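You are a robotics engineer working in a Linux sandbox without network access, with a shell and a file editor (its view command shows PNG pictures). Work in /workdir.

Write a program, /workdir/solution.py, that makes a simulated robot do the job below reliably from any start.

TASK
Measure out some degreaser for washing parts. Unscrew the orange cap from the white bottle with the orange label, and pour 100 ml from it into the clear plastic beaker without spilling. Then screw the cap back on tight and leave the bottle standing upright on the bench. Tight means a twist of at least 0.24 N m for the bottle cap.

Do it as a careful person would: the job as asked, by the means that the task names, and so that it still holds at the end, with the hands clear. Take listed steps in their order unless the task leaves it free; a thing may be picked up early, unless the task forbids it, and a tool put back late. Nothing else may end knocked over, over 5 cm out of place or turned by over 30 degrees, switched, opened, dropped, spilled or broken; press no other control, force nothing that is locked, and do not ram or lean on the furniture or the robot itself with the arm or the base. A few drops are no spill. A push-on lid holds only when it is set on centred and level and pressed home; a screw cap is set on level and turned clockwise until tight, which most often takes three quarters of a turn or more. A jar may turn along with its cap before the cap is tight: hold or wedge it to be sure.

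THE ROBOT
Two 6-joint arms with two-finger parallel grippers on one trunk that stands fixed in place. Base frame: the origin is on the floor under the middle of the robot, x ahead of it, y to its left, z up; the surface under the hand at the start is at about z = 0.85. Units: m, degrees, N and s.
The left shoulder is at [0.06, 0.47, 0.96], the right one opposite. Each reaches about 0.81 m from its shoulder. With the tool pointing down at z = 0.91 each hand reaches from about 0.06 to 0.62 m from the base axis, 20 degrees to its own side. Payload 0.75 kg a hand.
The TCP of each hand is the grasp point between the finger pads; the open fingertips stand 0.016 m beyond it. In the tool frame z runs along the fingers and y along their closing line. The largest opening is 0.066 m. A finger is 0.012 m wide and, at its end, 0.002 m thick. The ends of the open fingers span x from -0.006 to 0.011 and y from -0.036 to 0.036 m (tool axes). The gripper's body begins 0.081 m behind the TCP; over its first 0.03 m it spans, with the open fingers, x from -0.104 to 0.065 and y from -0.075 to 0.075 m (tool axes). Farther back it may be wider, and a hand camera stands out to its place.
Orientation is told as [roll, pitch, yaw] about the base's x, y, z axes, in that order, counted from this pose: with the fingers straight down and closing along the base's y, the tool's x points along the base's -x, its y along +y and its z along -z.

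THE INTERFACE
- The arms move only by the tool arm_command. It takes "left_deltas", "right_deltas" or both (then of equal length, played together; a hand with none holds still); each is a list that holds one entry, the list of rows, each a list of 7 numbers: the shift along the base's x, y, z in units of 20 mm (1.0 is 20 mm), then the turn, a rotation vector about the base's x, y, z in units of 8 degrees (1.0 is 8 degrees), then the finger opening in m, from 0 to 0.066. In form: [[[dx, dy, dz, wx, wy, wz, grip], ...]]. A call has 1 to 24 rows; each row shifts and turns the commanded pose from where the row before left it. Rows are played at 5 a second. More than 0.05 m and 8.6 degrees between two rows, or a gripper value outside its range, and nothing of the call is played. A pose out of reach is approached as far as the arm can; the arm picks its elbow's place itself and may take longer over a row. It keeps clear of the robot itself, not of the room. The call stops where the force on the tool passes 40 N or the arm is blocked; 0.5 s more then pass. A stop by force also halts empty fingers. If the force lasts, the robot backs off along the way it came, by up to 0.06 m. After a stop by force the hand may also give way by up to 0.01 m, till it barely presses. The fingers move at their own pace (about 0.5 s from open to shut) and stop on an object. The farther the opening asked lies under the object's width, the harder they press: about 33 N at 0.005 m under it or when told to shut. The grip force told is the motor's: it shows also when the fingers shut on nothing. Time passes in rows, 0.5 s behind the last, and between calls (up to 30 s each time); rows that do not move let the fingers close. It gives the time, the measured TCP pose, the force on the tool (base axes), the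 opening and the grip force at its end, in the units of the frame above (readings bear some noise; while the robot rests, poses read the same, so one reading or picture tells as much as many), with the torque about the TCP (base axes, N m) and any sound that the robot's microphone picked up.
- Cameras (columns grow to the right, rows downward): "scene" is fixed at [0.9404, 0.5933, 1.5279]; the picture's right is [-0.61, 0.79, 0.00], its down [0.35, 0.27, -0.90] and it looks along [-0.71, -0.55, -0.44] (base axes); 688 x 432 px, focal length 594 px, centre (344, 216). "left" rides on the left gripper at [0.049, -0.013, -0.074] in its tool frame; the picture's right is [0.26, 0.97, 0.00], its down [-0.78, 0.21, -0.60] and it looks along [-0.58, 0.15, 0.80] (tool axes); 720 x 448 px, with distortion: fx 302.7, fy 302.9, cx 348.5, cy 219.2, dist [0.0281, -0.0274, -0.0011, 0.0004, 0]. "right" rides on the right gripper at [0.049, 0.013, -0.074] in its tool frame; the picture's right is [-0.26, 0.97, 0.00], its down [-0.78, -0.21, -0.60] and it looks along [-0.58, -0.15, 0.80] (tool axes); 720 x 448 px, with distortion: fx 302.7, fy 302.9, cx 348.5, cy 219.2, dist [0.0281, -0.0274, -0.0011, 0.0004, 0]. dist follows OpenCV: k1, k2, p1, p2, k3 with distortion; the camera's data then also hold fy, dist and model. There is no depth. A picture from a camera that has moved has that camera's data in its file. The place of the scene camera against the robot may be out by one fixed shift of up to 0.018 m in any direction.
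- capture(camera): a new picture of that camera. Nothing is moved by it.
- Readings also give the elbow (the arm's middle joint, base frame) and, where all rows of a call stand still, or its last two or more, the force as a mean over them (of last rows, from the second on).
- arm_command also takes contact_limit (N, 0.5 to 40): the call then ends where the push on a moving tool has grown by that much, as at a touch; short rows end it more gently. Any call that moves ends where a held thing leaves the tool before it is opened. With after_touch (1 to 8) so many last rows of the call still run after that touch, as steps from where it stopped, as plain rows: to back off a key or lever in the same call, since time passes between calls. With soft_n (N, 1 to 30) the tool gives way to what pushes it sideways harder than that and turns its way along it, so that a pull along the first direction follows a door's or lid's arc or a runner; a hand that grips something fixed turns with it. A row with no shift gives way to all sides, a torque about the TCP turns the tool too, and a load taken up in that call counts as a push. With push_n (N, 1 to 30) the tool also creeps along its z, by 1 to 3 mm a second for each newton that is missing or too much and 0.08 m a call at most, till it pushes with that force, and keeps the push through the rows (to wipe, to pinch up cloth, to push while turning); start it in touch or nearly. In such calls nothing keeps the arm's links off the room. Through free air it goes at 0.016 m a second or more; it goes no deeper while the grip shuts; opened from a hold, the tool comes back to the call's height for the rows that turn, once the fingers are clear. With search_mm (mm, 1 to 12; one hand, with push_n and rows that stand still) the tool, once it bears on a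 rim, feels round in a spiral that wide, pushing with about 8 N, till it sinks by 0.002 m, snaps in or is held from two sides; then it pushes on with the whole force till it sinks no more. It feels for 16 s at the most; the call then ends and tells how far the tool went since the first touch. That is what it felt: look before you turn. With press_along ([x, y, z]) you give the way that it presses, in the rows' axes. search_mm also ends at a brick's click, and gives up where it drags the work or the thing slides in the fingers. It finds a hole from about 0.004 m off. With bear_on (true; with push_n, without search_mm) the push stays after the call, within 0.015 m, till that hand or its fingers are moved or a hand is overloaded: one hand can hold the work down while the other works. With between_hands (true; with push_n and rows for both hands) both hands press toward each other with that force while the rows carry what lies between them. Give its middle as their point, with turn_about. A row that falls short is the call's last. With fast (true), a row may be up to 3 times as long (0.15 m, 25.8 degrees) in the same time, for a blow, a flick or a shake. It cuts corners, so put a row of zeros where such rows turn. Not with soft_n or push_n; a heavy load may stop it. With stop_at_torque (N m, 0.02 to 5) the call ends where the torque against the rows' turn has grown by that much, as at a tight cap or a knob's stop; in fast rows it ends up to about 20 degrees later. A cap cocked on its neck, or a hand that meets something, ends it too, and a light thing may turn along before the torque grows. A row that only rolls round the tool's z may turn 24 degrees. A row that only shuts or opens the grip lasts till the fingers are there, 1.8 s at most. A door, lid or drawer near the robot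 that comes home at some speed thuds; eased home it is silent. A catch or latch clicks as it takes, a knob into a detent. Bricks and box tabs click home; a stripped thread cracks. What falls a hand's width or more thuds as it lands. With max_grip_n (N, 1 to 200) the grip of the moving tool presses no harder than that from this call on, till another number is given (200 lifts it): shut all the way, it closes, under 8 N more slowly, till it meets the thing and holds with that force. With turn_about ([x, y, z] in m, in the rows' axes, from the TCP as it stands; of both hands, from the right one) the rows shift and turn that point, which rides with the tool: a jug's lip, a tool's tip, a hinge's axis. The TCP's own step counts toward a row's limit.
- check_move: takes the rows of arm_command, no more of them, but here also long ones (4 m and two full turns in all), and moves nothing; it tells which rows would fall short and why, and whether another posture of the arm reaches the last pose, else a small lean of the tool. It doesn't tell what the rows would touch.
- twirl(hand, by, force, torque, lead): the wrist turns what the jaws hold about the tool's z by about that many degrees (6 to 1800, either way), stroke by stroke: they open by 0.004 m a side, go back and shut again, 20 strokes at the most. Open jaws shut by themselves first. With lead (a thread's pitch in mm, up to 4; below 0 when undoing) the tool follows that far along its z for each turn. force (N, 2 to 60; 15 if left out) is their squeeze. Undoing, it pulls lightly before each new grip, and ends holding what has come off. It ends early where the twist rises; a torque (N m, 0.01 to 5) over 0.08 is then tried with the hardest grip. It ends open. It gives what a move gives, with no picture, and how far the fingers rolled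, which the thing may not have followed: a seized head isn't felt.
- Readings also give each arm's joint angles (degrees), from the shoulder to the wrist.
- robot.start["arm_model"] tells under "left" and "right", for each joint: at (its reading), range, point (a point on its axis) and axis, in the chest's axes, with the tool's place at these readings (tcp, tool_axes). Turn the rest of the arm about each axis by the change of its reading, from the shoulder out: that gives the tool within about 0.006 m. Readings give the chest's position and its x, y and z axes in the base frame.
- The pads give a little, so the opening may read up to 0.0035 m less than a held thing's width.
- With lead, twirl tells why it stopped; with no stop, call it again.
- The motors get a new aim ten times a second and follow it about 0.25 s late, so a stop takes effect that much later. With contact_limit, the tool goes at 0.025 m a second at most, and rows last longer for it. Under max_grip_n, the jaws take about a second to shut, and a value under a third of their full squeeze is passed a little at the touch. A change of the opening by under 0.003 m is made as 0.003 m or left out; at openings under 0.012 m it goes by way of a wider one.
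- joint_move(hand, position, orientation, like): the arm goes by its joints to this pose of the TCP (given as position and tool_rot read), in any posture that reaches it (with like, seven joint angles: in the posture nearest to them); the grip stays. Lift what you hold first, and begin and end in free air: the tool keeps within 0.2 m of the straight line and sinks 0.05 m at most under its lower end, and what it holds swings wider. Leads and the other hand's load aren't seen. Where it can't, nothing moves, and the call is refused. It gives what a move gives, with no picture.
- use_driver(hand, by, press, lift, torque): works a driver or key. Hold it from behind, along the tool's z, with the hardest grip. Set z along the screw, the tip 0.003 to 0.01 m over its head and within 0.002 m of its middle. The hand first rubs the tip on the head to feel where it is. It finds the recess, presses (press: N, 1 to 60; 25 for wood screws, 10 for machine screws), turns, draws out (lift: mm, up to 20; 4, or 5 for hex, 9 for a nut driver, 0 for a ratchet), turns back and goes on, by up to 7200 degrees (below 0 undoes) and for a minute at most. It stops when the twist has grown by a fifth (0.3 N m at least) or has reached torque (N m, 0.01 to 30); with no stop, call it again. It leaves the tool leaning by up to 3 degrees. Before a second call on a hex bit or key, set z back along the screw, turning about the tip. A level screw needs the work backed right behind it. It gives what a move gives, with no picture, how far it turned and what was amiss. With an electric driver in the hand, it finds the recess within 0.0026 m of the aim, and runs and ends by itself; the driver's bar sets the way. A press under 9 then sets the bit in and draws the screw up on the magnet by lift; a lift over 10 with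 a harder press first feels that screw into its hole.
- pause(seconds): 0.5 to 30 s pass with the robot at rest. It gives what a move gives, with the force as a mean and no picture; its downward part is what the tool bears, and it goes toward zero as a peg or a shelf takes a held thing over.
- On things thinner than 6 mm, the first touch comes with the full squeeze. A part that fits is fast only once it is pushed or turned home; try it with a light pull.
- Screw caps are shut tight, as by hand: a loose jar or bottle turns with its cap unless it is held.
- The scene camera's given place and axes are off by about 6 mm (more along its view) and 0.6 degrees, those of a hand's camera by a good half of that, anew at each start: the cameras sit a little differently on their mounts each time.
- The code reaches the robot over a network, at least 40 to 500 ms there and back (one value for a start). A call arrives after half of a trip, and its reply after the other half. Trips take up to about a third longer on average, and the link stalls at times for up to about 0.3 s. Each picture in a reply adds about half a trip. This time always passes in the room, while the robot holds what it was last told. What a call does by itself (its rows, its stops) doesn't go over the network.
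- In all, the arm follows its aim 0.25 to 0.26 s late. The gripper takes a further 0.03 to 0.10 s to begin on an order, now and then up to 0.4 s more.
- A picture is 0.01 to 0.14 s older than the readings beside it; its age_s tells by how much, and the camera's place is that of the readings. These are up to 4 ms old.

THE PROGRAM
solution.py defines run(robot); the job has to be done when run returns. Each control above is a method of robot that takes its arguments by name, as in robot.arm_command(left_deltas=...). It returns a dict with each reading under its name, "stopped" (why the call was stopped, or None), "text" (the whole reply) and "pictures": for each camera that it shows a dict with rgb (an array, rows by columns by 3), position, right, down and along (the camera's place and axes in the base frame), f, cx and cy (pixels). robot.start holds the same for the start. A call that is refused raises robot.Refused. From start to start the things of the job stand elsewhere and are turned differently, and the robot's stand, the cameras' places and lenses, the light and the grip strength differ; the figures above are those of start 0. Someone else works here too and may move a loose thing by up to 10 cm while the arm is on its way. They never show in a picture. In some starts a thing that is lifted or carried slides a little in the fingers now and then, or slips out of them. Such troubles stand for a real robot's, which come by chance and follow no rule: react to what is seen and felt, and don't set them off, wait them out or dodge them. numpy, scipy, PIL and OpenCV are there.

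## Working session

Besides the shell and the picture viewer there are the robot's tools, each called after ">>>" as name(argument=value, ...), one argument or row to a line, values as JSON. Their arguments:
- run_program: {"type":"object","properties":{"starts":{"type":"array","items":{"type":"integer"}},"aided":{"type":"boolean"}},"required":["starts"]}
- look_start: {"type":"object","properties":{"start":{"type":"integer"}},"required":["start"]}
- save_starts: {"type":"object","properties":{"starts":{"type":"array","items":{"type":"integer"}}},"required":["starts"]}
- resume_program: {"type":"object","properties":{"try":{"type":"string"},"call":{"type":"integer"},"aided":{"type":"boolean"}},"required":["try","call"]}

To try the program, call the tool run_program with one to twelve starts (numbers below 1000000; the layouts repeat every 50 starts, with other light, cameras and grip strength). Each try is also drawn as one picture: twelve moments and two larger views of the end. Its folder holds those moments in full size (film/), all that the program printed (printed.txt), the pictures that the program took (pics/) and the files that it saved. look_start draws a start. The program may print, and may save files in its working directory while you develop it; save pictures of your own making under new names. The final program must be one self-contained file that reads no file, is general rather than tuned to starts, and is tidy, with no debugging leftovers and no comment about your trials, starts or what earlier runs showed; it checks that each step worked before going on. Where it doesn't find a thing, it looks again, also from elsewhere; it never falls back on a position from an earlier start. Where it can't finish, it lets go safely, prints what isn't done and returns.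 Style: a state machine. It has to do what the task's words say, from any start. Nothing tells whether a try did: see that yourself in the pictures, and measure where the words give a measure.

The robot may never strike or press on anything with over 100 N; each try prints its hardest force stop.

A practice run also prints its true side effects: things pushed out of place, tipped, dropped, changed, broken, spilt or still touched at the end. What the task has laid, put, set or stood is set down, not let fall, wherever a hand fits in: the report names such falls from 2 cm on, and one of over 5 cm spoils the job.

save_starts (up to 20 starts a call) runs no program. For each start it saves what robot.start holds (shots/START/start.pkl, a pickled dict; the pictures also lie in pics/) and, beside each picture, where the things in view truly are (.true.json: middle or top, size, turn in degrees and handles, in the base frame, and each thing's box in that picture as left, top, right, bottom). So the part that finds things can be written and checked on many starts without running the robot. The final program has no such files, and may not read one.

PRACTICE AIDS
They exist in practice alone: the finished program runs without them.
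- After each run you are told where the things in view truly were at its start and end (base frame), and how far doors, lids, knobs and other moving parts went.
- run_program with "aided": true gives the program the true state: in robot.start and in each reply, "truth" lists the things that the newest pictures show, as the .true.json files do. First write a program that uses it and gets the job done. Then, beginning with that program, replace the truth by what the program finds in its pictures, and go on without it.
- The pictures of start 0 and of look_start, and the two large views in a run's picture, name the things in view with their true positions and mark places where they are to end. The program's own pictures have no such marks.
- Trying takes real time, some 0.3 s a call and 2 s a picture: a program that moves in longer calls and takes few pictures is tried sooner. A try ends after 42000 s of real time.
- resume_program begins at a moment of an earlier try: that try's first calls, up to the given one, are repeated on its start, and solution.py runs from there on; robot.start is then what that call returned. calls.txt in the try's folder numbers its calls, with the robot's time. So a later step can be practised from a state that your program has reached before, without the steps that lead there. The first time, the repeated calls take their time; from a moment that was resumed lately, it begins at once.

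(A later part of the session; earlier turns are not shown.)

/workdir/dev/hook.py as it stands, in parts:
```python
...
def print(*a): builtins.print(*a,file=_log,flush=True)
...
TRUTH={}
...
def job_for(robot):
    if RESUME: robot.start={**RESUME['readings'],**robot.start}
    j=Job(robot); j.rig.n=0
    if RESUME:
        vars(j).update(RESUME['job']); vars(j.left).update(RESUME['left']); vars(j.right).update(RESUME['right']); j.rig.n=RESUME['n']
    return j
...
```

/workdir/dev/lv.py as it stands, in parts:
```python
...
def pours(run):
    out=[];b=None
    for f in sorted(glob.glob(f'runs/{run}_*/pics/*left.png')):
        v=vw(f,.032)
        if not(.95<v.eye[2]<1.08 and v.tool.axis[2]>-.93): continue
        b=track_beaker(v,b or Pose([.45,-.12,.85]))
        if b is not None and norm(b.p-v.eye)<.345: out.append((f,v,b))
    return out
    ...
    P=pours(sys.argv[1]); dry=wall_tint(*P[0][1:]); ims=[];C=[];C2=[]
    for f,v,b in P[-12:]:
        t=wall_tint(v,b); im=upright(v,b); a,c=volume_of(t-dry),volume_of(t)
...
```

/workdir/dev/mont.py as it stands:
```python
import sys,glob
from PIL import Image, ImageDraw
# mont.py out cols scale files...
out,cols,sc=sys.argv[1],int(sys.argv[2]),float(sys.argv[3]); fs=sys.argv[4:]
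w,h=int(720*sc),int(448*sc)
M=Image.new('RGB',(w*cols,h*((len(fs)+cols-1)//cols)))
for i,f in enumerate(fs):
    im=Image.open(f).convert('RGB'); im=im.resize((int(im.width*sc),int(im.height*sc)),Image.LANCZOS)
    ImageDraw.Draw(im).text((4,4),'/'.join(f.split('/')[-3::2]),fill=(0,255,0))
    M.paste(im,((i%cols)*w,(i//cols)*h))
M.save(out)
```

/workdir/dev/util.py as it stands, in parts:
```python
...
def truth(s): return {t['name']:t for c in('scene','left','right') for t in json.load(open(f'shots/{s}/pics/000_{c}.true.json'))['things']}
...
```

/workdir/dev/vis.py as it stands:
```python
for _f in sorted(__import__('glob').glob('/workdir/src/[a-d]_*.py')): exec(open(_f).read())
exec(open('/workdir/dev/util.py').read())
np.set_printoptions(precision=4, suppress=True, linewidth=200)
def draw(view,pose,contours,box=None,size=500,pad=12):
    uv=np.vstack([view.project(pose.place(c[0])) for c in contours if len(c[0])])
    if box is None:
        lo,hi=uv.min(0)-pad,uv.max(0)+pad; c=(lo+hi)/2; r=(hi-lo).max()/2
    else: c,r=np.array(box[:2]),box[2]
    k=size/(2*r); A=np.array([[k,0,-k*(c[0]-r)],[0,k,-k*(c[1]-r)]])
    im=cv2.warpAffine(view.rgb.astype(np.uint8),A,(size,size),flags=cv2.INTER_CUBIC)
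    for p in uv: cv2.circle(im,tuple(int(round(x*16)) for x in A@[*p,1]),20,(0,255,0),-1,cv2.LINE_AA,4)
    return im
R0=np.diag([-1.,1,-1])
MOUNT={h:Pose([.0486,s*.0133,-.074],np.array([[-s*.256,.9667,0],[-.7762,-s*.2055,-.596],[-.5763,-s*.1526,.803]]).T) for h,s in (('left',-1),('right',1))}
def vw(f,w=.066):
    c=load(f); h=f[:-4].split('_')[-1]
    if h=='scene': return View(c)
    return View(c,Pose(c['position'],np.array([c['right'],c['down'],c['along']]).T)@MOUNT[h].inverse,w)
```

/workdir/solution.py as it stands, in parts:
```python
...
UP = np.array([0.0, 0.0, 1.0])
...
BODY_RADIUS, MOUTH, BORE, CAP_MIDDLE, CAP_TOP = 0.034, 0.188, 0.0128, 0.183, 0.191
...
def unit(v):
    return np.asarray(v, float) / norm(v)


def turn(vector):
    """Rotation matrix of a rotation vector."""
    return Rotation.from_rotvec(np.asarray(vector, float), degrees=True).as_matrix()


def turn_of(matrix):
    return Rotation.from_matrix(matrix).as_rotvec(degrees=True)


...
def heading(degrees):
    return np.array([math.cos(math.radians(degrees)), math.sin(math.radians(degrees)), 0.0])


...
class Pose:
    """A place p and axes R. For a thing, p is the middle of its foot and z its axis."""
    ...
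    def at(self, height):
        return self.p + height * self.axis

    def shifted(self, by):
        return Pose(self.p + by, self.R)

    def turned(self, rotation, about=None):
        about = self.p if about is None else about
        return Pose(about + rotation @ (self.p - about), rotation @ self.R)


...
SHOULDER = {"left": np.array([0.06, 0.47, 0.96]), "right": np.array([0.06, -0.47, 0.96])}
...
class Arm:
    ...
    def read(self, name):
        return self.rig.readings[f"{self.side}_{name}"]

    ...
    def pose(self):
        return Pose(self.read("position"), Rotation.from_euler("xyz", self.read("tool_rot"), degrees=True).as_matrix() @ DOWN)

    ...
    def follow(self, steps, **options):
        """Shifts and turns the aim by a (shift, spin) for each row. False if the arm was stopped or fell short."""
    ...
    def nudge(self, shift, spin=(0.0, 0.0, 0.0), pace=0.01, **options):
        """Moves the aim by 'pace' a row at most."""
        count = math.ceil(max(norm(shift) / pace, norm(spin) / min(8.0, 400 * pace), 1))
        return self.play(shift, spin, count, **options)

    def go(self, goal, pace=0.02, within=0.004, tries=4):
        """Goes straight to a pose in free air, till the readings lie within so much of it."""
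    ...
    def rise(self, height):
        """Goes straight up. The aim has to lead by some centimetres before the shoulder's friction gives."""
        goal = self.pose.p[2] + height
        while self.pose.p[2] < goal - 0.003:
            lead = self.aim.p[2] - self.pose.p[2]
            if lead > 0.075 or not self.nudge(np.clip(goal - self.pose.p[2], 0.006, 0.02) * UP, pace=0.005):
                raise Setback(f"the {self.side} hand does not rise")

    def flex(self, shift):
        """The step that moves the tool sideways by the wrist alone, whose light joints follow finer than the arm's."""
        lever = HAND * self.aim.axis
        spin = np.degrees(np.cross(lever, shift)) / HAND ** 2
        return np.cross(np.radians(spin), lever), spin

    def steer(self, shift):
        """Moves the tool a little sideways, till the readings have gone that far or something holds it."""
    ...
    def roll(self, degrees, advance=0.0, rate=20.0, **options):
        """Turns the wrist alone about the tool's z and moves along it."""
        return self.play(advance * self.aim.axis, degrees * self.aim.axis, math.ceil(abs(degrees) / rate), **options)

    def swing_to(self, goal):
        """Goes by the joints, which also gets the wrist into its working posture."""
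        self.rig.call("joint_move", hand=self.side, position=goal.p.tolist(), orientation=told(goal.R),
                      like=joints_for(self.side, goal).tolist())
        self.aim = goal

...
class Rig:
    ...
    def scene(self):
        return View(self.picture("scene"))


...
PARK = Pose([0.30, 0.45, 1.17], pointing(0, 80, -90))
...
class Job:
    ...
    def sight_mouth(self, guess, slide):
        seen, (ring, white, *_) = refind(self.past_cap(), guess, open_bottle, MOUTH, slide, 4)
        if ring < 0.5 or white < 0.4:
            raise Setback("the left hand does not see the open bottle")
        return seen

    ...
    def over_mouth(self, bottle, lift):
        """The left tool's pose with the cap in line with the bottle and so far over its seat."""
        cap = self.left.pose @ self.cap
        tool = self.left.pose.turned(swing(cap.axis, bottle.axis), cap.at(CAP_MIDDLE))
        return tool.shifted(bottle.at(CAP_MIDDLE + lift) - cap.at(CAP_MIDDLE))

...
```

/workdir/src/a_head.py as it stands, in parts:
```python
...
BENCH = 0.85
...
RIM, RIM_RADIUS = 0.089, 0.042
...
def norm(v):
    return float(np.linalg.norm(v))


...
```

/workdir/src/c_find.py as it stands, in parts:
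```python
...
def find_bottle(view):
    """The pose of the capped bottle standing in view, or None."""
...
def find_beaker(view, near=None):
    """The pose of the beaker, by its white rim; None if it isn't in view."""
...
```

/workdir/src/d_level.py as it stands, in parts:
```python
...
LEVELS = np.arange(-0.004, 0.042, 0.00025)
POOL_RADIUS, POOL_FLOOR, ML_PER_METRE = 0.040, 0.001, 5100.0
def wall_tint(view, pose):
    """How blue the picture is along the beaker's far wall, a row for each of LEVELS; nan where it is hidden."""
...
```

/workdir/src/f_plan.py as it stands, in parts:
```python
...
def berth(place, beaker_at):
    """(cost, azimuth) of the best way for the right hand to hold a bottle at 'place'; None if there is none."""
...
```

```bash
cd /workdir && head -22 runs/039_start2/log.txt | sed 's/ker=.*//' | cut -c1-300; ls runs/039_start2 runs/039_start2/film | head -50 | tr '\n' ' '; sed -n 93,104p runs/039_start2/calls.txt | cut -c1-300
```

```text
[2 t=1.9] survey [0.4103 0.0638 0.85  ] [ 0.47   -0.0703  0.9508] tle=[0.408, 0.056, 0.944]/0/-26 cap=[0.408, 0.056, 1.033]/0/-26 
== 2 t=1.9 approach
[9 t=13.1] check_beaker [ 0.4521 -0.0718  0.9504] to_room=[0.0178 0.0014 0.    ]
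== 13 t=19.7 straddle
[14 t=19.7] check_beaker [ 0.4535 -0.0682  0.9508] to_room=[ 0.0166 -0.002   0.    ]
== 24 t=33.3 grasp
[29 t=40.9] check_hold held=[-1.896   0.1984  1.2051] ax=[-1.      0.0011 -0.0053] right p=[0.3985 0.0652 0.9587] aim-p=[-0. -0.  5.] w=0.0627 q=[69.3, 40.4, 0.0, 90.5, 50.6, -55.5, -36.1] tle=[0.408, 0.055, 0.944]/0/-26 cap=[0.408, 0.055, 1.033]/0/-26 
== 29 t=40.9 bring
[30 t=40.9] check_beaker [ 0.461  -0.0665  0.9507] to_room=[ 0.009  -0.0038  0.    ]
[34 t=48.0] lift right p=[0.3982 0.0646 0.9686] aim-p=[-0.  0. 43.] w=0.0624 q=[69.3, 37.9, 0.0, 90.6, 54.4, -51.8, -41.7]
[40 t=55.2] check_hold held=[-1.896   0.1984  1.2051] ax=[-1.      0.0011 -0.0053] right p=[0.3717 0.15   0.99  ] aim-p=[  7.  -3. -14.] w=0.0634 q=[66.5, 42.0, 0.0, 80.8, 18.8, -37.1, -15.2] tle=[0.385, 0.139, 0.946]/7/-4 cap=[0.378, 0.147, 1.035]/7/-4 
  [45] !! arm_command ['stops so far: 1, the hardest at 40 N', 'stopped in row 1 (right hand): the force on the tool passed its limit at 40 N (the readings are from after the stop); the commanded pose is now the measured one']
[50 t=68.6] check_hold held=[ 5.4427  1.7074 -1.6816] ax=[-0.9935  0.1126 -0.0189] right p=[0.3718 0.1508 0.9901] aim-p=[-0.  1. -5.] w=0.0634 q=[66.5, 42.6, 0.0, 80.5, 18.3, -38.4, -15.0] tle=[0.386, 0.139, 0.946]/7/-4 cap=[0.378, 0.148, 1.035]/7/-4 
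[50 t=68.6] set_down [0.3839 0.1517 0.8816] [-0.1375 -0.0097  0.9905] tle=[0.386, 0.139, 0.946]/7/-4 cap=[0.378, 0.148, 1.035]/7/-4 
== 50 t=68.6 centre
[53 t=72.7] sight_cap in tool [ 3.4361 -7.4465 73.8302] [-0.0381  0.0134 -0.9992] cam=[-0.846   1.1663  3.6266] 0.53 left p=[0.3775 0.1642 1.1155] aim-p=[-2. -2.  7.] w=0.066 q=[43.9, 12.3, 0.0, 63.6, 0.0, 96.1, -0.5]
== 55 t=76.2 unscrew
[58 t=80.1] sight_cap in tool [ 0.9491 -3.243  33.5366] [ 0.0049 -0.0029 -1.    ] cam=[-0.9599  1.49    2.9687] 0.53 left p=[0.3737 0.1553 1.0756] aim-p=[-3.  1.  9.] w=0.066 q=[44.9, 13.5, 0.0, 69.5, 0.4, 91.6, -164.8]
[62 t=85.0] sight_cap in tool [ 0.1558  0.5347 23.4498] [ 0.0014 -0.0005 -1.    ] cam=[-0.8794  1.6146  3.0239] 0.54 left p=[0.3773 0.1572 1.0653] aim-p=[-1.  2.  6.] w=0.066 q=[44.3, 13.5, 0.0, 71.4, 0.7, 89.7, -165.6]
[70 t=94.5] sight_cap in tool [-1.3338 -0.6203  0.6937] [ 0.0019  0.0046 -1.    ] cam=[-0.8794  1.6146  3.0239] 0.54 left p=[0.3798 0.1533 1.043 ] aim-p=[-1.  1.  8.] w=0.066 q=[44.3, 14.2, 0.0, 74.7, 0.9, 85.6, -165.7]
[78 t=103.4] sight_cap in tool [-0.8069 -1.8572  2.4513] [ 0.0015  0.0048 -1.    ] cam=[-0.8794  1.6146  3.0239] 0.54 left p=[0.3784 0.1525 1.0445] aim-p=[-2.  1. 19.] w=0.066 q=[44.5, 14.1, 0.0, 74.6, 0.9, 85.9, -165.3]
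[83 t=109.0] sight_cap in tool [0.2382 0.4302 1.6519] [-0.0004 -0.0023 -1.    ] cam=[-0.8794  1.6146  3.0239] 0.54 left p=[0.3787 0.1547 1.0437] aim-p=[-3.  4. 17.] w=0.066 q=[44.4, 14.0, 0.0, 74.9, 0.5, 85.8, -165.3]
runs/039_start2: calls.txt film film.png log.txt pics printed.txt solution.py state_13.txt state_2.txt state_24.txt state_29.txt state_50.txt state_55.txt state_90.txt  runs/039_start2/film: 00_0s.png 01_9s.png 02_21s.png 03_33s.png 04_42s.png 05_60s.png 06_71s.png 07_91s.png 08_102s.png 09_117s.png 10_134s.png 11_141s.png 93 127.4 s capture
94 129.2 s arm_command
95 130.5 s arm_command
96 131.7 s arm_command
97 133.0 s arm_command
98 134.2 s arm_command
99 136.4 s arm_command
100 136.7 s capture
101 138.2 s pause
102 138.6 s capture
103 140.1 s pause
104 140.4 s capture
```

View /workdir/runs/039_start2/film.png

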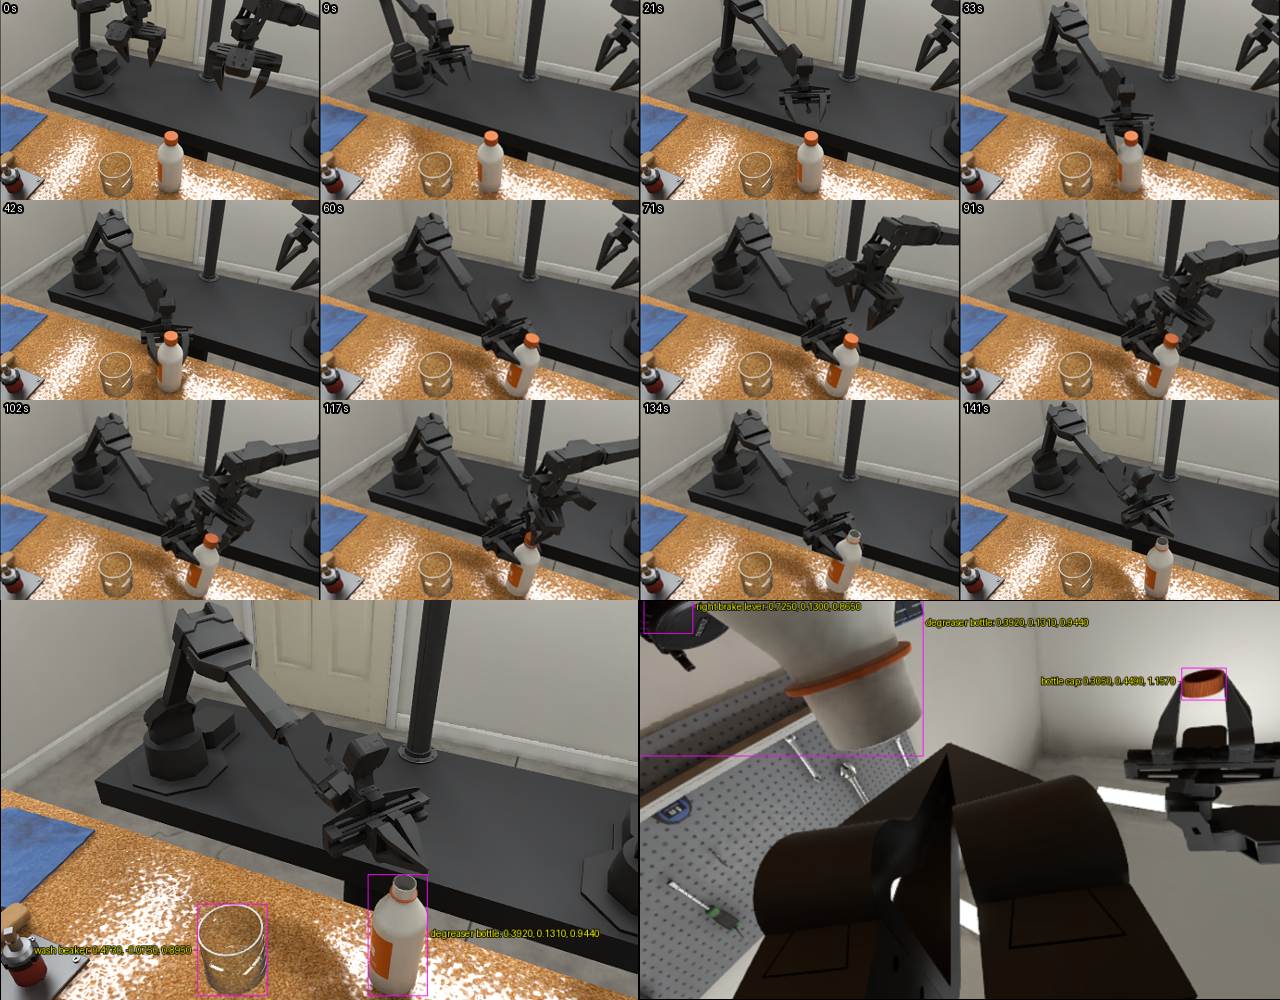

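```bash
cd /workdir && ls runs/039_start2/pics/*right.png | tr '\n' ' '; python dev/mont.py dev/v.png 3 0.7 runs/039_start2/pics/0{29,40,50}_right.png $(ls runs/039_start1/pics/*right.png | tail -3)
```

```text
runs/039_start2/pics/000_right.png runs/039_start2/pics/009_right.png runs/039_start2/pics/015_right.png runs/039_start2/pics/019_right.png runs/039_start2/pics/023_right.png runs/039_start2/pics/028_right.png runs/039_start2/pics/034_right.png runs/039_start2/pics/047_right.png runs/039_start2/pics/059_right.png runs/039_start2/pics/123_right.png Traceback (most recent call last):
  File "/workdir/dev/mont.py", line 8, in <module>
    im=Image.open(f).convert('RGB'); im=im.resize((int(im.width*sc),int(im.height*sc)),Image.LANCZOS)
       ~~~~~~~~~~^^^
    fp = builtins.open(filename, "rb")
FileNotFoundError: [Errno 2] No such file or directory: 'runs/039_start2/pics/029_right.png'
```

```bash
cd /workdir && python dev/mont.py dev/v.png 3 0.7 runs/039_start2/pics/0{34,47,59}_right.png $(ls runs/039_start1/pics/*right.png | tail -3)
```

```text
(no output)
```

View /workdir/dev/v.png

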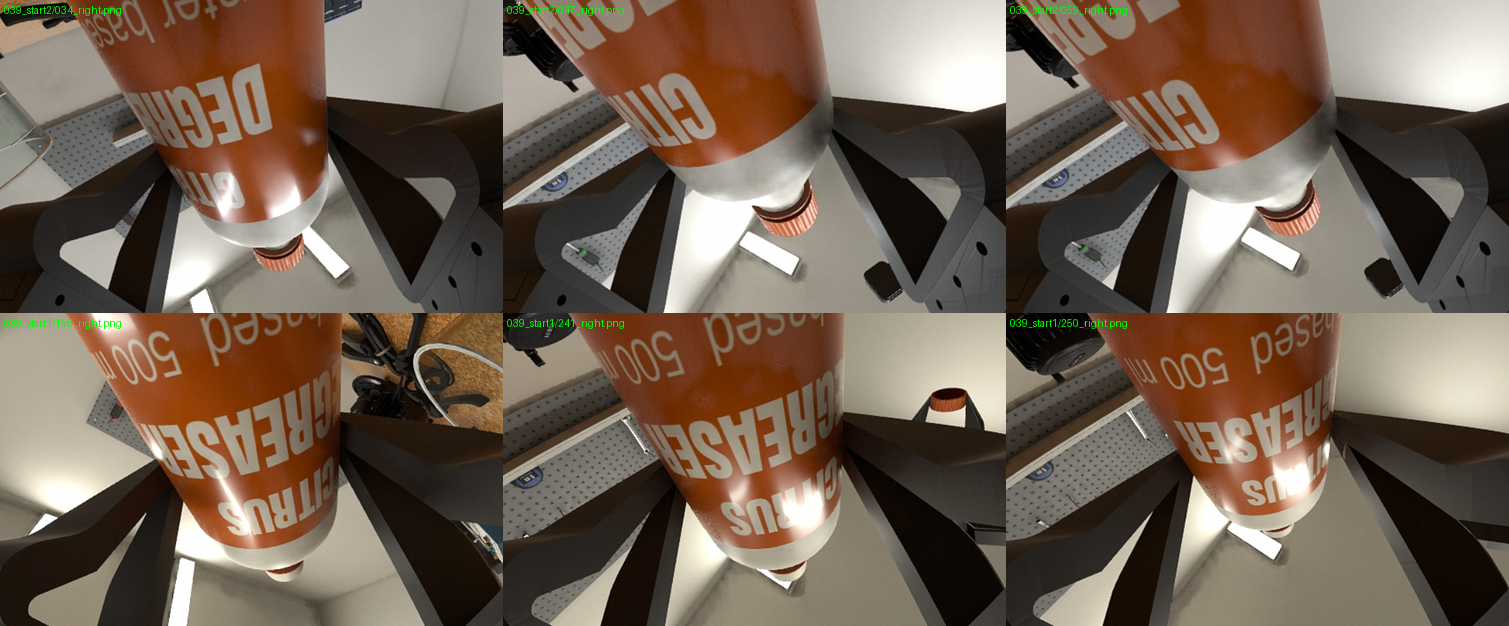

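```bash
cd /workdir
cat > dev/res.sh <<'E'
#!/bin/bash
# res.sh RUN_startS n extra
cd /workdir; (echo -n "RESUME="; cat runs/$1/state_$2.txt; echo) > /tmp/res.py; cat src/*.py dev/hook.py /tmp/res.py "${@:3}" > solution.py; python -c "import ast;ast.parse(open('solution.py').read())"
E
cat > dev/e10.py <<'E'
def off():
    c,b=TRUTH['bottle cap']['centre'],TRUTH['degreaser bottle']['centre']
    return f"{np.round((np.array(c)-b-[0,0,.089])*1000)} tilt {TRUTH['bottle cap']['tilt']}/{TRUTH['degreaser bottle']['tilt']}"
def run(robot):
    j=job_for(robot); L=j.left; seen=Pose(j.bottle.p+j.to_left)
    miss=lambda lift:j.over_mouth(seen,lift).p-L.pose.p
    gap=lambda:float((L.pose@j.cap).at(CAP_MIDDLE)[2]-seen.at(CAP_MIDDLE)[2])
    def dither(path,advance):
        out=[]
        for k,step in enumerate(np.diff(path,axis=0)):
            shift,spin=L.flex(step); out.append((shift+L.aim.axis*advance/(len(path)-1),spin+L.aim.axis*8*(1 if k%6<3 else -1)))
        return L.follow(out)
    res=[]
    for tech in ('spiral','hook'):
      for a in (20,110,200,290):
        o=.003*heading(a)
        L.go(j.over_mouth(seen,.028),.008,.002); seen=j.sight_mouth(seen,.005)
        if tech=='spiral':
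            L.go(j.over_mouth(seen,.021),.008,.002); L.steer(miss(.021)+o)
            L.nudge((gap()-.013)*L.aim.axis,pace=.003); j.rig.scene(); print(tech,a,'start',off(),round(gap(),4))
            for n in range(2):
                t=np.linspace(0,1,49)[:,None]; r=.005*np.sin(np.pi*t)
                dither(r*(np.cos(8*np.pi*t)*[1,0,0]+np.sin(8*np.pi*t)*[0,1,0]),.008)
                j.rig.scene(); print('   ',off(),round(gap(),4),L.read('ft_force'))
                if gap()<.008: break
            res.append((tech,a,n,round(gap()*1000,1)))
        else:
            low=unit((L.pose.p-SHOULDER['left'])*[1,1,0]); low=np.cross(UP,low)
            tilt=8*np.cross(UP,low)
            g=j.over_mouth(seen,.022); g=g.turned(turn(tilt),(g@j.cap).at(.175)).shifted(.005*low+o)
            L.go(g,.008,.002); L.steer(g.p-L.pose.p)
            L.nudge((gap()-.006)*-UP,pace=.003); j.rig.scene(); print(tech,a,'start',off(),round(gap(),4),L.read('ft_force'))
            dither(np.linspace(0,.012,19)[:,None]*-low,.003); j.rig.scene(); print('   ',off(),round(gap(),4),L.read('ft_force'))
            g=j.over_mouth(seen,gap()-.008); L.nudge(g.p-L.pose.p,turn_of(g.R@L.pose.R.T),.003)
            j.rig.scene(); print('   ',off(),round(gap(),4),L.read('ft_force'))
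            res.append((tech,a,round(gap()*1000,1)))
        L.roll(L.wrist-170); L.rise(.012); L.roll(5)
    builtins.print(res)
E
dev/res.sh 039_start6 240 dev/e10.py
```

```text
(no output)
```

>>> resume_program(
  try="039_start6",
  call=240,
  aided=true,
)

```text
start 6: the program ran to its end; ended at 687 s after 167 calls; force stops 0; side effects: degreaser is still touched; degreaser/cap is still touched; picture: runs/040_start6/film.png
truly, at the start (base frame, m): degreaser bottle middle [0.463, 0.0, 0.944], turned 153.0 degrees; wash beaker middle [0.361, -0.236, 0.895], turned -129.0 degrees; bottle cap middle [0.463, 0.0, 1.033], turned 153.0 degrees; lock ring middle [0.55, -0.33, 0.9], turned -90.0 degrees; yellow harness brake connector middle [0.549, 0.189, 0.865], turned -60.0 degrees; blue-ringed harness throttle connector middle [0.559, 0.203, 0.868], turned -80.0 degrees; green harness display connector middle [0.57, 0.201, 0.876], turned -59.0 degrees; yellow-ringed harness brake connector middle [0.557, 0.228, 0.864], turned -121.0 degrees; wiring harness middle [0.545, 0.239, 0.857], turned 163.0 degrees; nail brush middle [0.52, -0.42, 0.867], turned -5.0 degrees; harness branch middle [0.579, 0.249, 0.869]; harness branch middle [0.582, 0.244, 0.865]; harness main connector middle [0.594, 0.188, 0.856], turned 56.0 degrees; right brake handle middle [0.613, 0.106, 0.862], turned to -0.0 degrees (shut 0.0, open 22.0); harness cable middle [0.59, 0.219, 0.859]; harness branch middle [0.583, 0.247, 0.858]
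truly, at the end (base frame, m): degreaser bottle middle [0.363, 0.149, 0.946], turned -166.0 degrees; wash beaker middle [0.361, -0.236, 0.895], turned -129.0 degrees; bottle cap middle [0.354, 0.137, 1.053], turned 139.0 degrees; yellow harness brake connector middle [0.549, 0.189, 0.865], turned -60.0 degrees; blue-ringed harness throttle connector middle [0.559, 0.203, 0.868], turned -80.0 degrees; green harness display connector middle [0.57, 0.201, 0.876], turned -59.0 degrees; wiring harness middle [0.545, 0.239, 0.857], turned 163.0 degrees; yellow-ringed harness brake connector middle [0.557, 0.228, 0.864], turned -121.0 degrees; harness branch middle [0.579, 0.249, 0.869]; harness branch middle [0.582, 0.244, 0.865]; harness cable middle [0.59, 0.219, 0.859]; harness branch middle [0.583, 0.247, 0.858]; harness branch middle [0.589, 0.24, 0.859]; right brake handle middle [0.613, 0.106, 0.862], turned to -0.0 degrees (shut 0.0, open 22.0); brake lever lead middle [0.649, 0.058, 0.855]; right brake lever middle [0.675, 0.13, 0.865], turned -90.0 degrees
truly, parts that move: right brake handle turns from 0 (shut) to 22 (open) degrees: -0 at the start, -0 to -0 on the way, -0 at the end; left brake handle turns from 0 (shut) to 22 (open) degrees: -0 at the start, -0 to -0 on the way, -0 at the end; left barrel adjuster turns from 0 (shut) to 1800 (open) degrees: 0 at the start, 0 to 0 on the way, 0 at the end
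[('spiral', 20, 1, 3.7), ('spiral', 110, 1, 3.1), ('spiral', 200, 0, 5.9), ('spiral', 290, 1, 12.0), ('hook', 20, 2.2), ('hook', 110, 3.0), ('hook', 200, 2.4), ('hook', 290, 2.3)]
```

```bash
cd /workdir; grep -v sight_mouth runs/040_start6/log.txt | cut -c1-200
```

```text
spiral 20 start [ 3.  0. 14.] tilt 1/0 0.0134
    [ 1.  2. 10.] tilt 1/1 0.0096 [1.0, -1.4, -2.5]
    [0. 0. 4.] tilt 0/0 0.0037 [9.8, -8.6, 7.6]
spiral 110 start [ 3.  2. 15.] tilt 1/1 0.0142
    [1. 1. 9.] tilt 1/0 0.0081 [7.0, -7.5, 1.8]
    [1. 2. 4.] tilt 1/1 0.0031 [3.0, -7.3, 2.3]
spiral 200 start [-3.  0. 17.] tilt 1/1 0.015
    [0. 1. 8.] tilt 1/1 0.0059 [4.5, -1.6, 4.1]
spiral 290 start [ 2. -3. 15.] tilt 1/1 0.0141
    [ 1. -4. 14.] tilt 1/0 0.0122 [8.1, -5.3, 12.6]
    [ 1. -5. 13.] tilt 0/0 0.012 [3.0, -1.2, 14.0]
hook 20 start [ 7.  4. 12.] tilt 9/0 0.0116 [12.2, -8.8, 20.4]
    [2. 0. 6.] tilt 11/0 0.0057 [12.8, -6.6, 14.4]
    [0. 0. 4.] tilt 1/0 0.0022 [12.8, -4.1, 17.3]
hook 110 start [ 3.  5. 13.] tilt 7/0 0.0122 [13.2, -11.5, 14.6]
    [-1.  1.  6.] tilt 10/1 0.0063 [13.1, -6.6, 8.3]
    [-2. -1.  3.] tilt 2/2 0.003 [-10.4, 16.8, -9.9]
hook 200 start [-1. -2.  8.] tilt 5/2 0.0079 [3.7, -3.3, 6.1]
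    [-1. -3.  5.] tilt 7/2 0.0054 [15.6, -4.1, 15.8]
    [-3. -4.  4.] tilt 3/3 0.0024 [13.9, -2.3, 16.6]
hook 290 start [ 0. -4. 14.] tilt 4/3 0.0131 [11.0, -9.1, 21.0]
    [-2. -5.  6.] tilt 6/4 0.0052 [14.6, -5.6, 16.6]
    [-3. -6.  3.] tilt 5/4 0.0023 [13.3, -5.0, 18.9]
```

```bash
cd /workdir
sed -i "s#glob.glob(f'runs/{run}_\*/pics/\*left.png')#glob.glob(f'runs/{run}/pics/*left.png')#; s#for f,v,b in P\[-12:\]:#for f,v,b in P[int(sys.argv[2]):][:12]:#; s#if not(.95<v.eye\[2\]<1.08#if not(.95<v.eye[2]<1.12#; s#norm(b.p-v.eye)<.345#norm(b.p-v.eye)<.385#" dev/lv.py; python dev/lv.py 039_start8 8; for s in 1 3 6 7 9; do echo "start $s: $(grep gauge runs/039_start$s/log.txt | sed 's/.*t=\([0-9]*\).*tilt \([0-9.]*\).*V=\([0-9]*\).*/\1:\2:\3/' | grep -v ':0$' | tr '\n' ' ')"; done
```

```text
start 1: 211:85.2:24 215:86.4:21 217:86.4:41 219:87.1:52 221:87.1:50 223:87.1:61 225:87.1:65 227:87.8:67 229:88.5:79 231:88.5:82 233:89.2:78 234:89.9:101 239:84.9:94 246:84.9:98 
start 3: 172:85.2:18 174:85.2:36 176:85.2:49 178:85.2:48 180:85.2:57 182:85.2:58 184:85.9:72 185:86.6:71 187:86.6:77 189:86.6:73 191:87.3:77 192:88.0:79 194:88.7:93 199:83.7:115 
start 6: 265:90.0:41 268:90.0:60 271:90.0:68 273:90.0:72 276:90.0:75 279:90.0:86 281:90.7:89 286:85.7:84 296:85.7:87 306:85.7:89 317:86.3:92 328:86.9:96 337:87.5:100 
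start 7: 148:87.6:35 149:87.6:38 151:87.6:50 152:87.6:55 153:87.6:61 155:87.6:56 156:87.6:58 157:88.3:61 159:89.0:71 160:89.7:68 161:89.7:82 162:89.7:97 166:84.7:94 172:84.7:96 177:84.7:97 183:84.7:100 
start 9: 193:86.4:112 197:81.4:39 206:81.4:55 215:81.4:64 224:81.4:66 234:82.0:76 243:82.0:78 253:82.6:87 262:82.6:92 271:83.2:100 
```

View /workdir/dev/v.png

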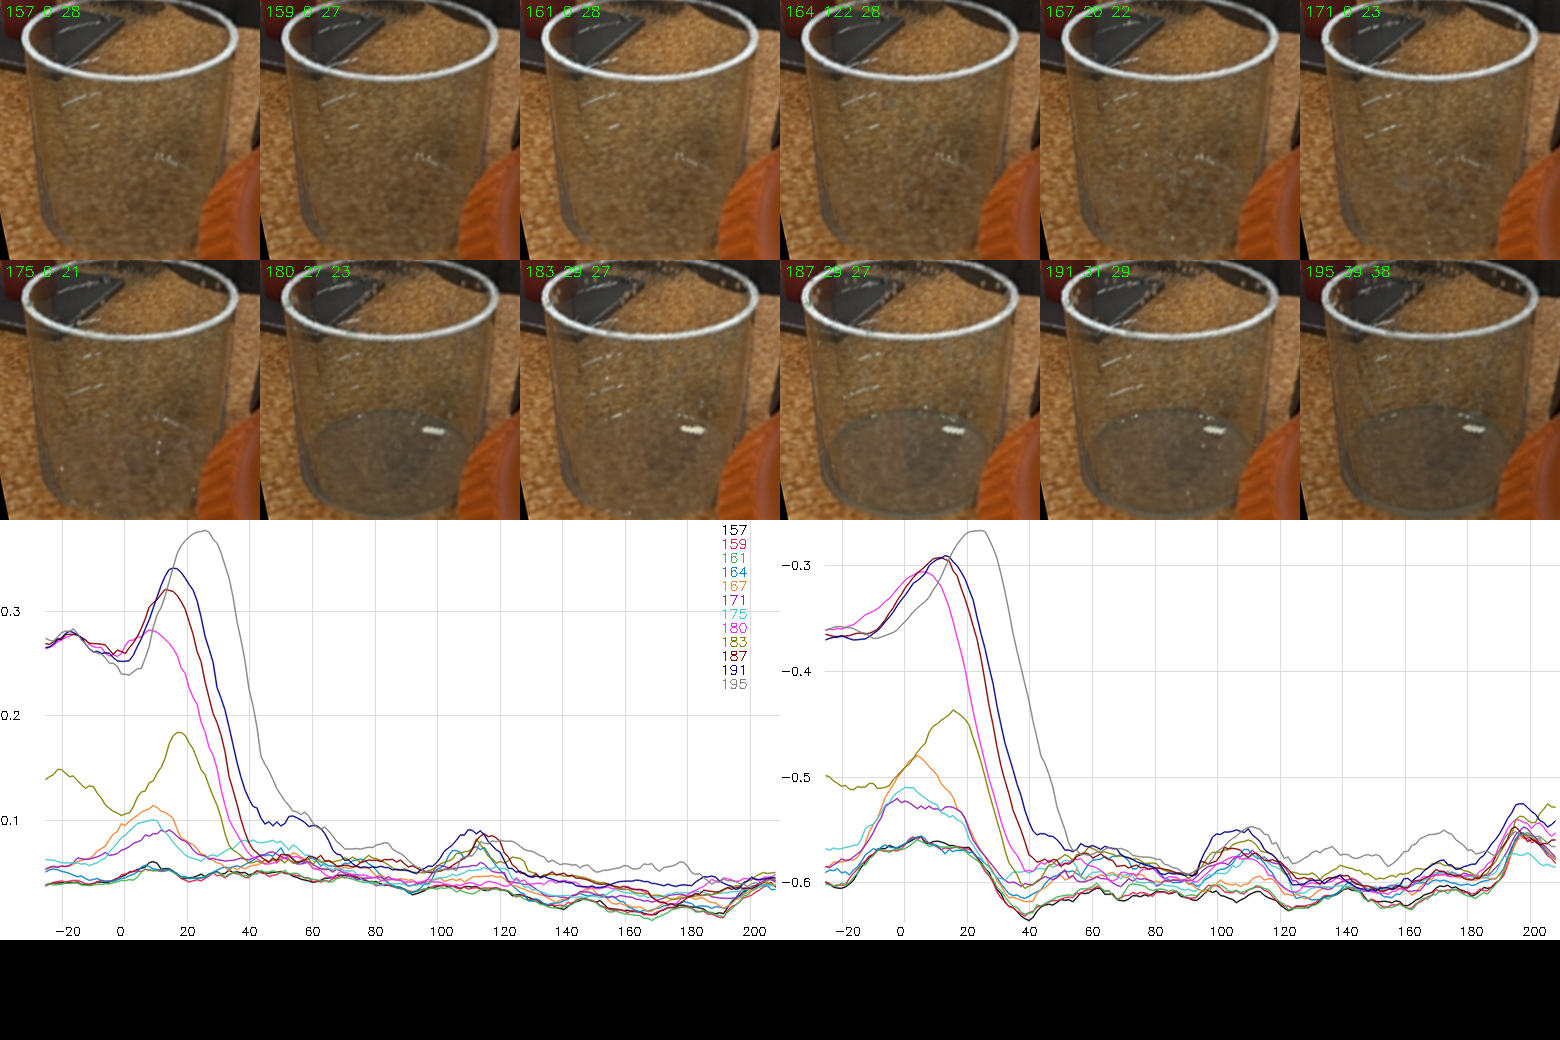

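```bash
cd /workdir && python dev/lv.py 039_start3 -12
```

```text
(no output)
```

View /workdir/dev/v.png

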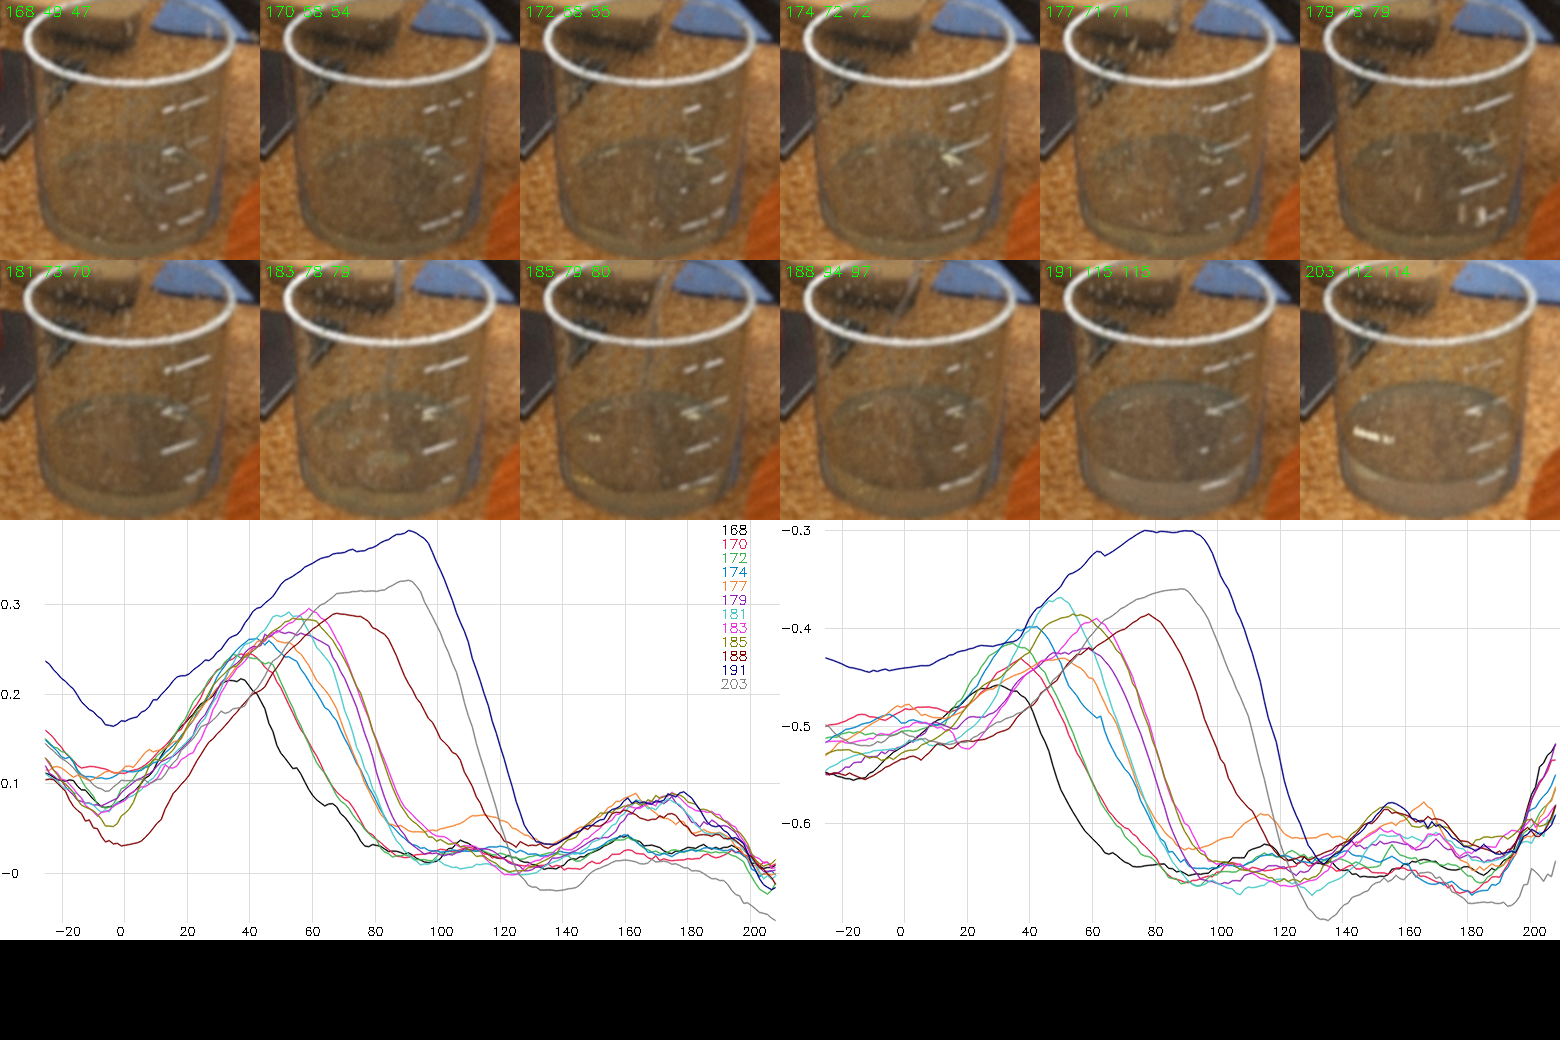

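```bash
cd /workdir && cat > /tmp/q.py <<'E'
import sys
sys.argv=['']
exec(open('dev/lv.py').read().split("if __name__")[0])
for s in (1,3,6,7,8,9):
    P=pours(f'039_start{s}'); P=[p for p in P if norm(p[2].p-p[1].eye)<norm(P[-2][2].p-P[-2][1].eye)+.02]; dry=wall_tint(*P[0][1:]); out=[]
    for f,v,b in P[1:]:
        t=wall_tint(v,b)-dry; t=t[:,np.isfinite(t).all(0)]
        if t.shape[1]<30: continue
        fall=-gaussian_filter1d(np.median(t,1),4,order=1,mode='nearest')*(LEVELS>POOL_FLOOR+.003)
        out.append(f'{(LEVELS[fall.argmax()]-POOL_FLOOR)*5100:.0f}:{fall.max()*1000:.0f}')
    print(s,f'{norm(P[-1][2].p-P[-1][1].eye):.3f}',' '.join(out[6:]))
E
python /tmp/q.py
```

```text
1 0.287 46:1 40:1 41:1 46:1 41:1 40:1 77:1 24:5 27:2 22:4 41:13 52:15 51:18 60:14 65:17 65:16 78:12 83:15 80:12 102:11 94:20 98:21
3 0.342 15:1 15:2 34:2 34:2 66:1 17:2 23:2 15:5 36:8 48:8 47:8 56:8 56:9 74:8 73:10 78:13 73:12 78:11 79:12 91:8 117:14 113:15
6 0.284 38:1 162:1 164:1 166:1 166:1 167:1 166:1 167:2 167:1 167:2 168:3 41:14 60:18 69:17 73:17 75:17 85:17 88:16 84:22 87:22 89:22 92:22 96:22 99:19
7 0.289 32:1 26:1 85:1 29:1 110:0 82:1 27:1 55:0 24:2 36:8 37:9 51:12 56:10 61:12 56:15 57:14 60:14 68:9 68:15 83:14 96:11 93:20 96:19 97:18 99:18 96:18
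8 0.284 126:2 129:1 126:1 128:1 121:4 18:4 20:2 15:3 28:12 28:8 29:14 31:14 38:17 41:20 45:20 52:20 55:20 68:14
9 0.283 119:2 121:2 122:2 120:1 121:1 120:3 120:2 27:3 32:3 40:21 55:21 65:19 66:20 78:19 79:17 88:16 93:15 102:18 102:15
```

```bash
cd /workdir && cat > /tmp/q2.py <<'E'
exec(open('dev/vis.py').read())
for f in sorted(glob.glob('src/[e-f]_*.py')): exec(open(f).read())
A=[]
for s in range(30):
    t=truth(s); B,K=(np.array(t[n]['centre']) for n in('degreaser bottle','wash beaker'))
    v=vw(f'shots/{s}/pics/000_scene.png'); b,k=find_bottle(v),find_beaker(v)
    w=berth(B,K)
    if b is None or k is None: print(s,'none',b is None,k is None,w); continue
    def at(h): return [p.at(pv)+(p.at(pv)-v.eye)*(h-p.p[2])/(p.at(pv)-v.eye)[2] for p,pv in((b,CAP_MIDDLE),(k,RIM))]
    rel=lambda x,y:norm(((y-x)-(K-B))[:2])*1000
    m=(b.p[2]+k.p[2])/2
    A.append([rel(b.at(CAP_MIDDLE),k.at(RIM)),rel(*at(m)),rel(*at(BENCH)),norm((b.at(CAP_MIDDLE)-B)[:2])*1000,norm((k.at(RIM)-K)[:2])*1000,*[norm((at(h)[0]-B)[:2])*1000 for h in (BENCH,m,b.p[2]*.25+k.p[2]*.25+BENCH*.5)],(b.p[2]-BENCH)*1000,(k.p[2]-BENCH)*1000])
    print(s,np.round(A[-1]),None if w is None else np.round(w,1))
print(np.sqrt(np.mean(np.square(A),0)),np.max(A,0),np.mean(A,0))
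E
python /tmp/q2.py
```

```text
0 [10.  2.  3. 15.  7. 18. 11.  7. 19. 13.] [ 0.3 26.7]
1 [ 4.  2.  3. 11.  8. 12. 10. 11. -1. -3.] [ 0.1 44.9]
2 [ 6.  2.  4.  8.  6. 13.  7.  8. 16. 12.] [ 0.4 32.5]
3 none True False (np.float64(0.0), np.float64(41.463404546174765))
4 [ 7.  1.  4.  8. 13. 22. 10. 16. 10.  6.] [ 0.2 46.8]
5 [ 5.  2. 16.  4.  7. 51.  7. 28. 25. 21.] [ 3.3 27.4]
6 [ 5.  7.  8. 13. 12. 13. 13. 12.  7. 10.] [ 0.2 37.4]
7 [ 8.  2.  6.  9.  1. 15.  5.  5. 18. 11.] [ 0.3 33.2]
8 [3. 2. 3. 2. 5. 7. 2. 4. 7. 6.] [ 0.3 25.7]
9 [ 8.  5. 12. 14.  6. 30. 13. 21. 11. 13.] [ 0. 51.]
10 [2. 3. 2. 6. 5. 7. 5. 5. 9. 4.] [ 0.  43.9]
11 [ 5.  2. 10. 16. 20. 38. 19. 28. 13. 10.] [ 0.  47.3]
12 [ 2.  2.  3.  9. 10. 13.  9. 11.  5.  7.] [ 0.  52.2]
13 [ 4.  5.  6. 11.  7. 12. 11.  9. 10. 11.] [ 0.3 27.9]
14 [ 3.  1. 10. 19. 16.  5. 18.  8. 17. 15.] [ 0.  48.1]
15 [ 4.  2.  8.  5.  3. 13.  2.  6. 15.  9.] [ 0.  45.3]
16 [ 5.  3.  4.  8. 12. 10.  9.  9.  7.  4.] [ 0.3 37.1]
17 [ 5.  0.  4. 14. 15. 21. 15. 17. 13.  8.] [ 0.8 16.7]
18 [ 6.  3.  3.  8. 14. 12. 10. 11.  4.  1.] [ 0.  45.2]
19 [ 9.  5.  6.  8. 13. 17. 11. 14. 11.  1.] [ 0.  56.5]
20 [ 24.   6.   7.   5.  23.   4.  13.   8.   1. -15.] [ 0.  44.5]
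21 [19.  9. 11.  3. 20. 41.  6. 23. 14. 11.] [ 0.  47.7]
22 [2. 2. 2. 6. 7. 5. 6. 6. 1. 1.] [ 0. 42.]
23 [ 0.  1.  6. 16. 16. 24. 17. 20. 11. 10.] [ 0.  48.8]
24 [ 3.  0.  0.  5.  2.  3.  3.  3.  3. -2.] [ 0.3 39.6]
25 [ 3.  2.  5.  5.  3. 10.  5.  7.  6. 10.] [ 0.  48.7]
26 [ 3.  1.  1.  9.  7.  9.  8.  8. -1.  2.] [ 0.  47.8]
27 [ 3.  2.  5. 13. 13. 13. 12. 11. 15.  9.] [ 0.1 47.1]
28 [ 5.  2.  1.  5.  5.  5.  5.  5. -2. -5.] [ 0.3 47.2]
29 [ 5.  3.  6.  7. 12. 27.  8. 18. 10.  9.] [ 0.1 48. ]
[ 7.4739  3.4341  6.7253 10.0532 11.4176 19.8436 10.2082 13.6113 11.4571  9.5482] [23.5822  9.3828 16.3922 19.4408 22.7586 50.9153 18.5916 28.3832 25.4653 21.0295] [ 5.7673  2.7058  5.6448  9.0724  9.9323 16.1868  9.2332 11.7226  9.4575  6.4998]
```

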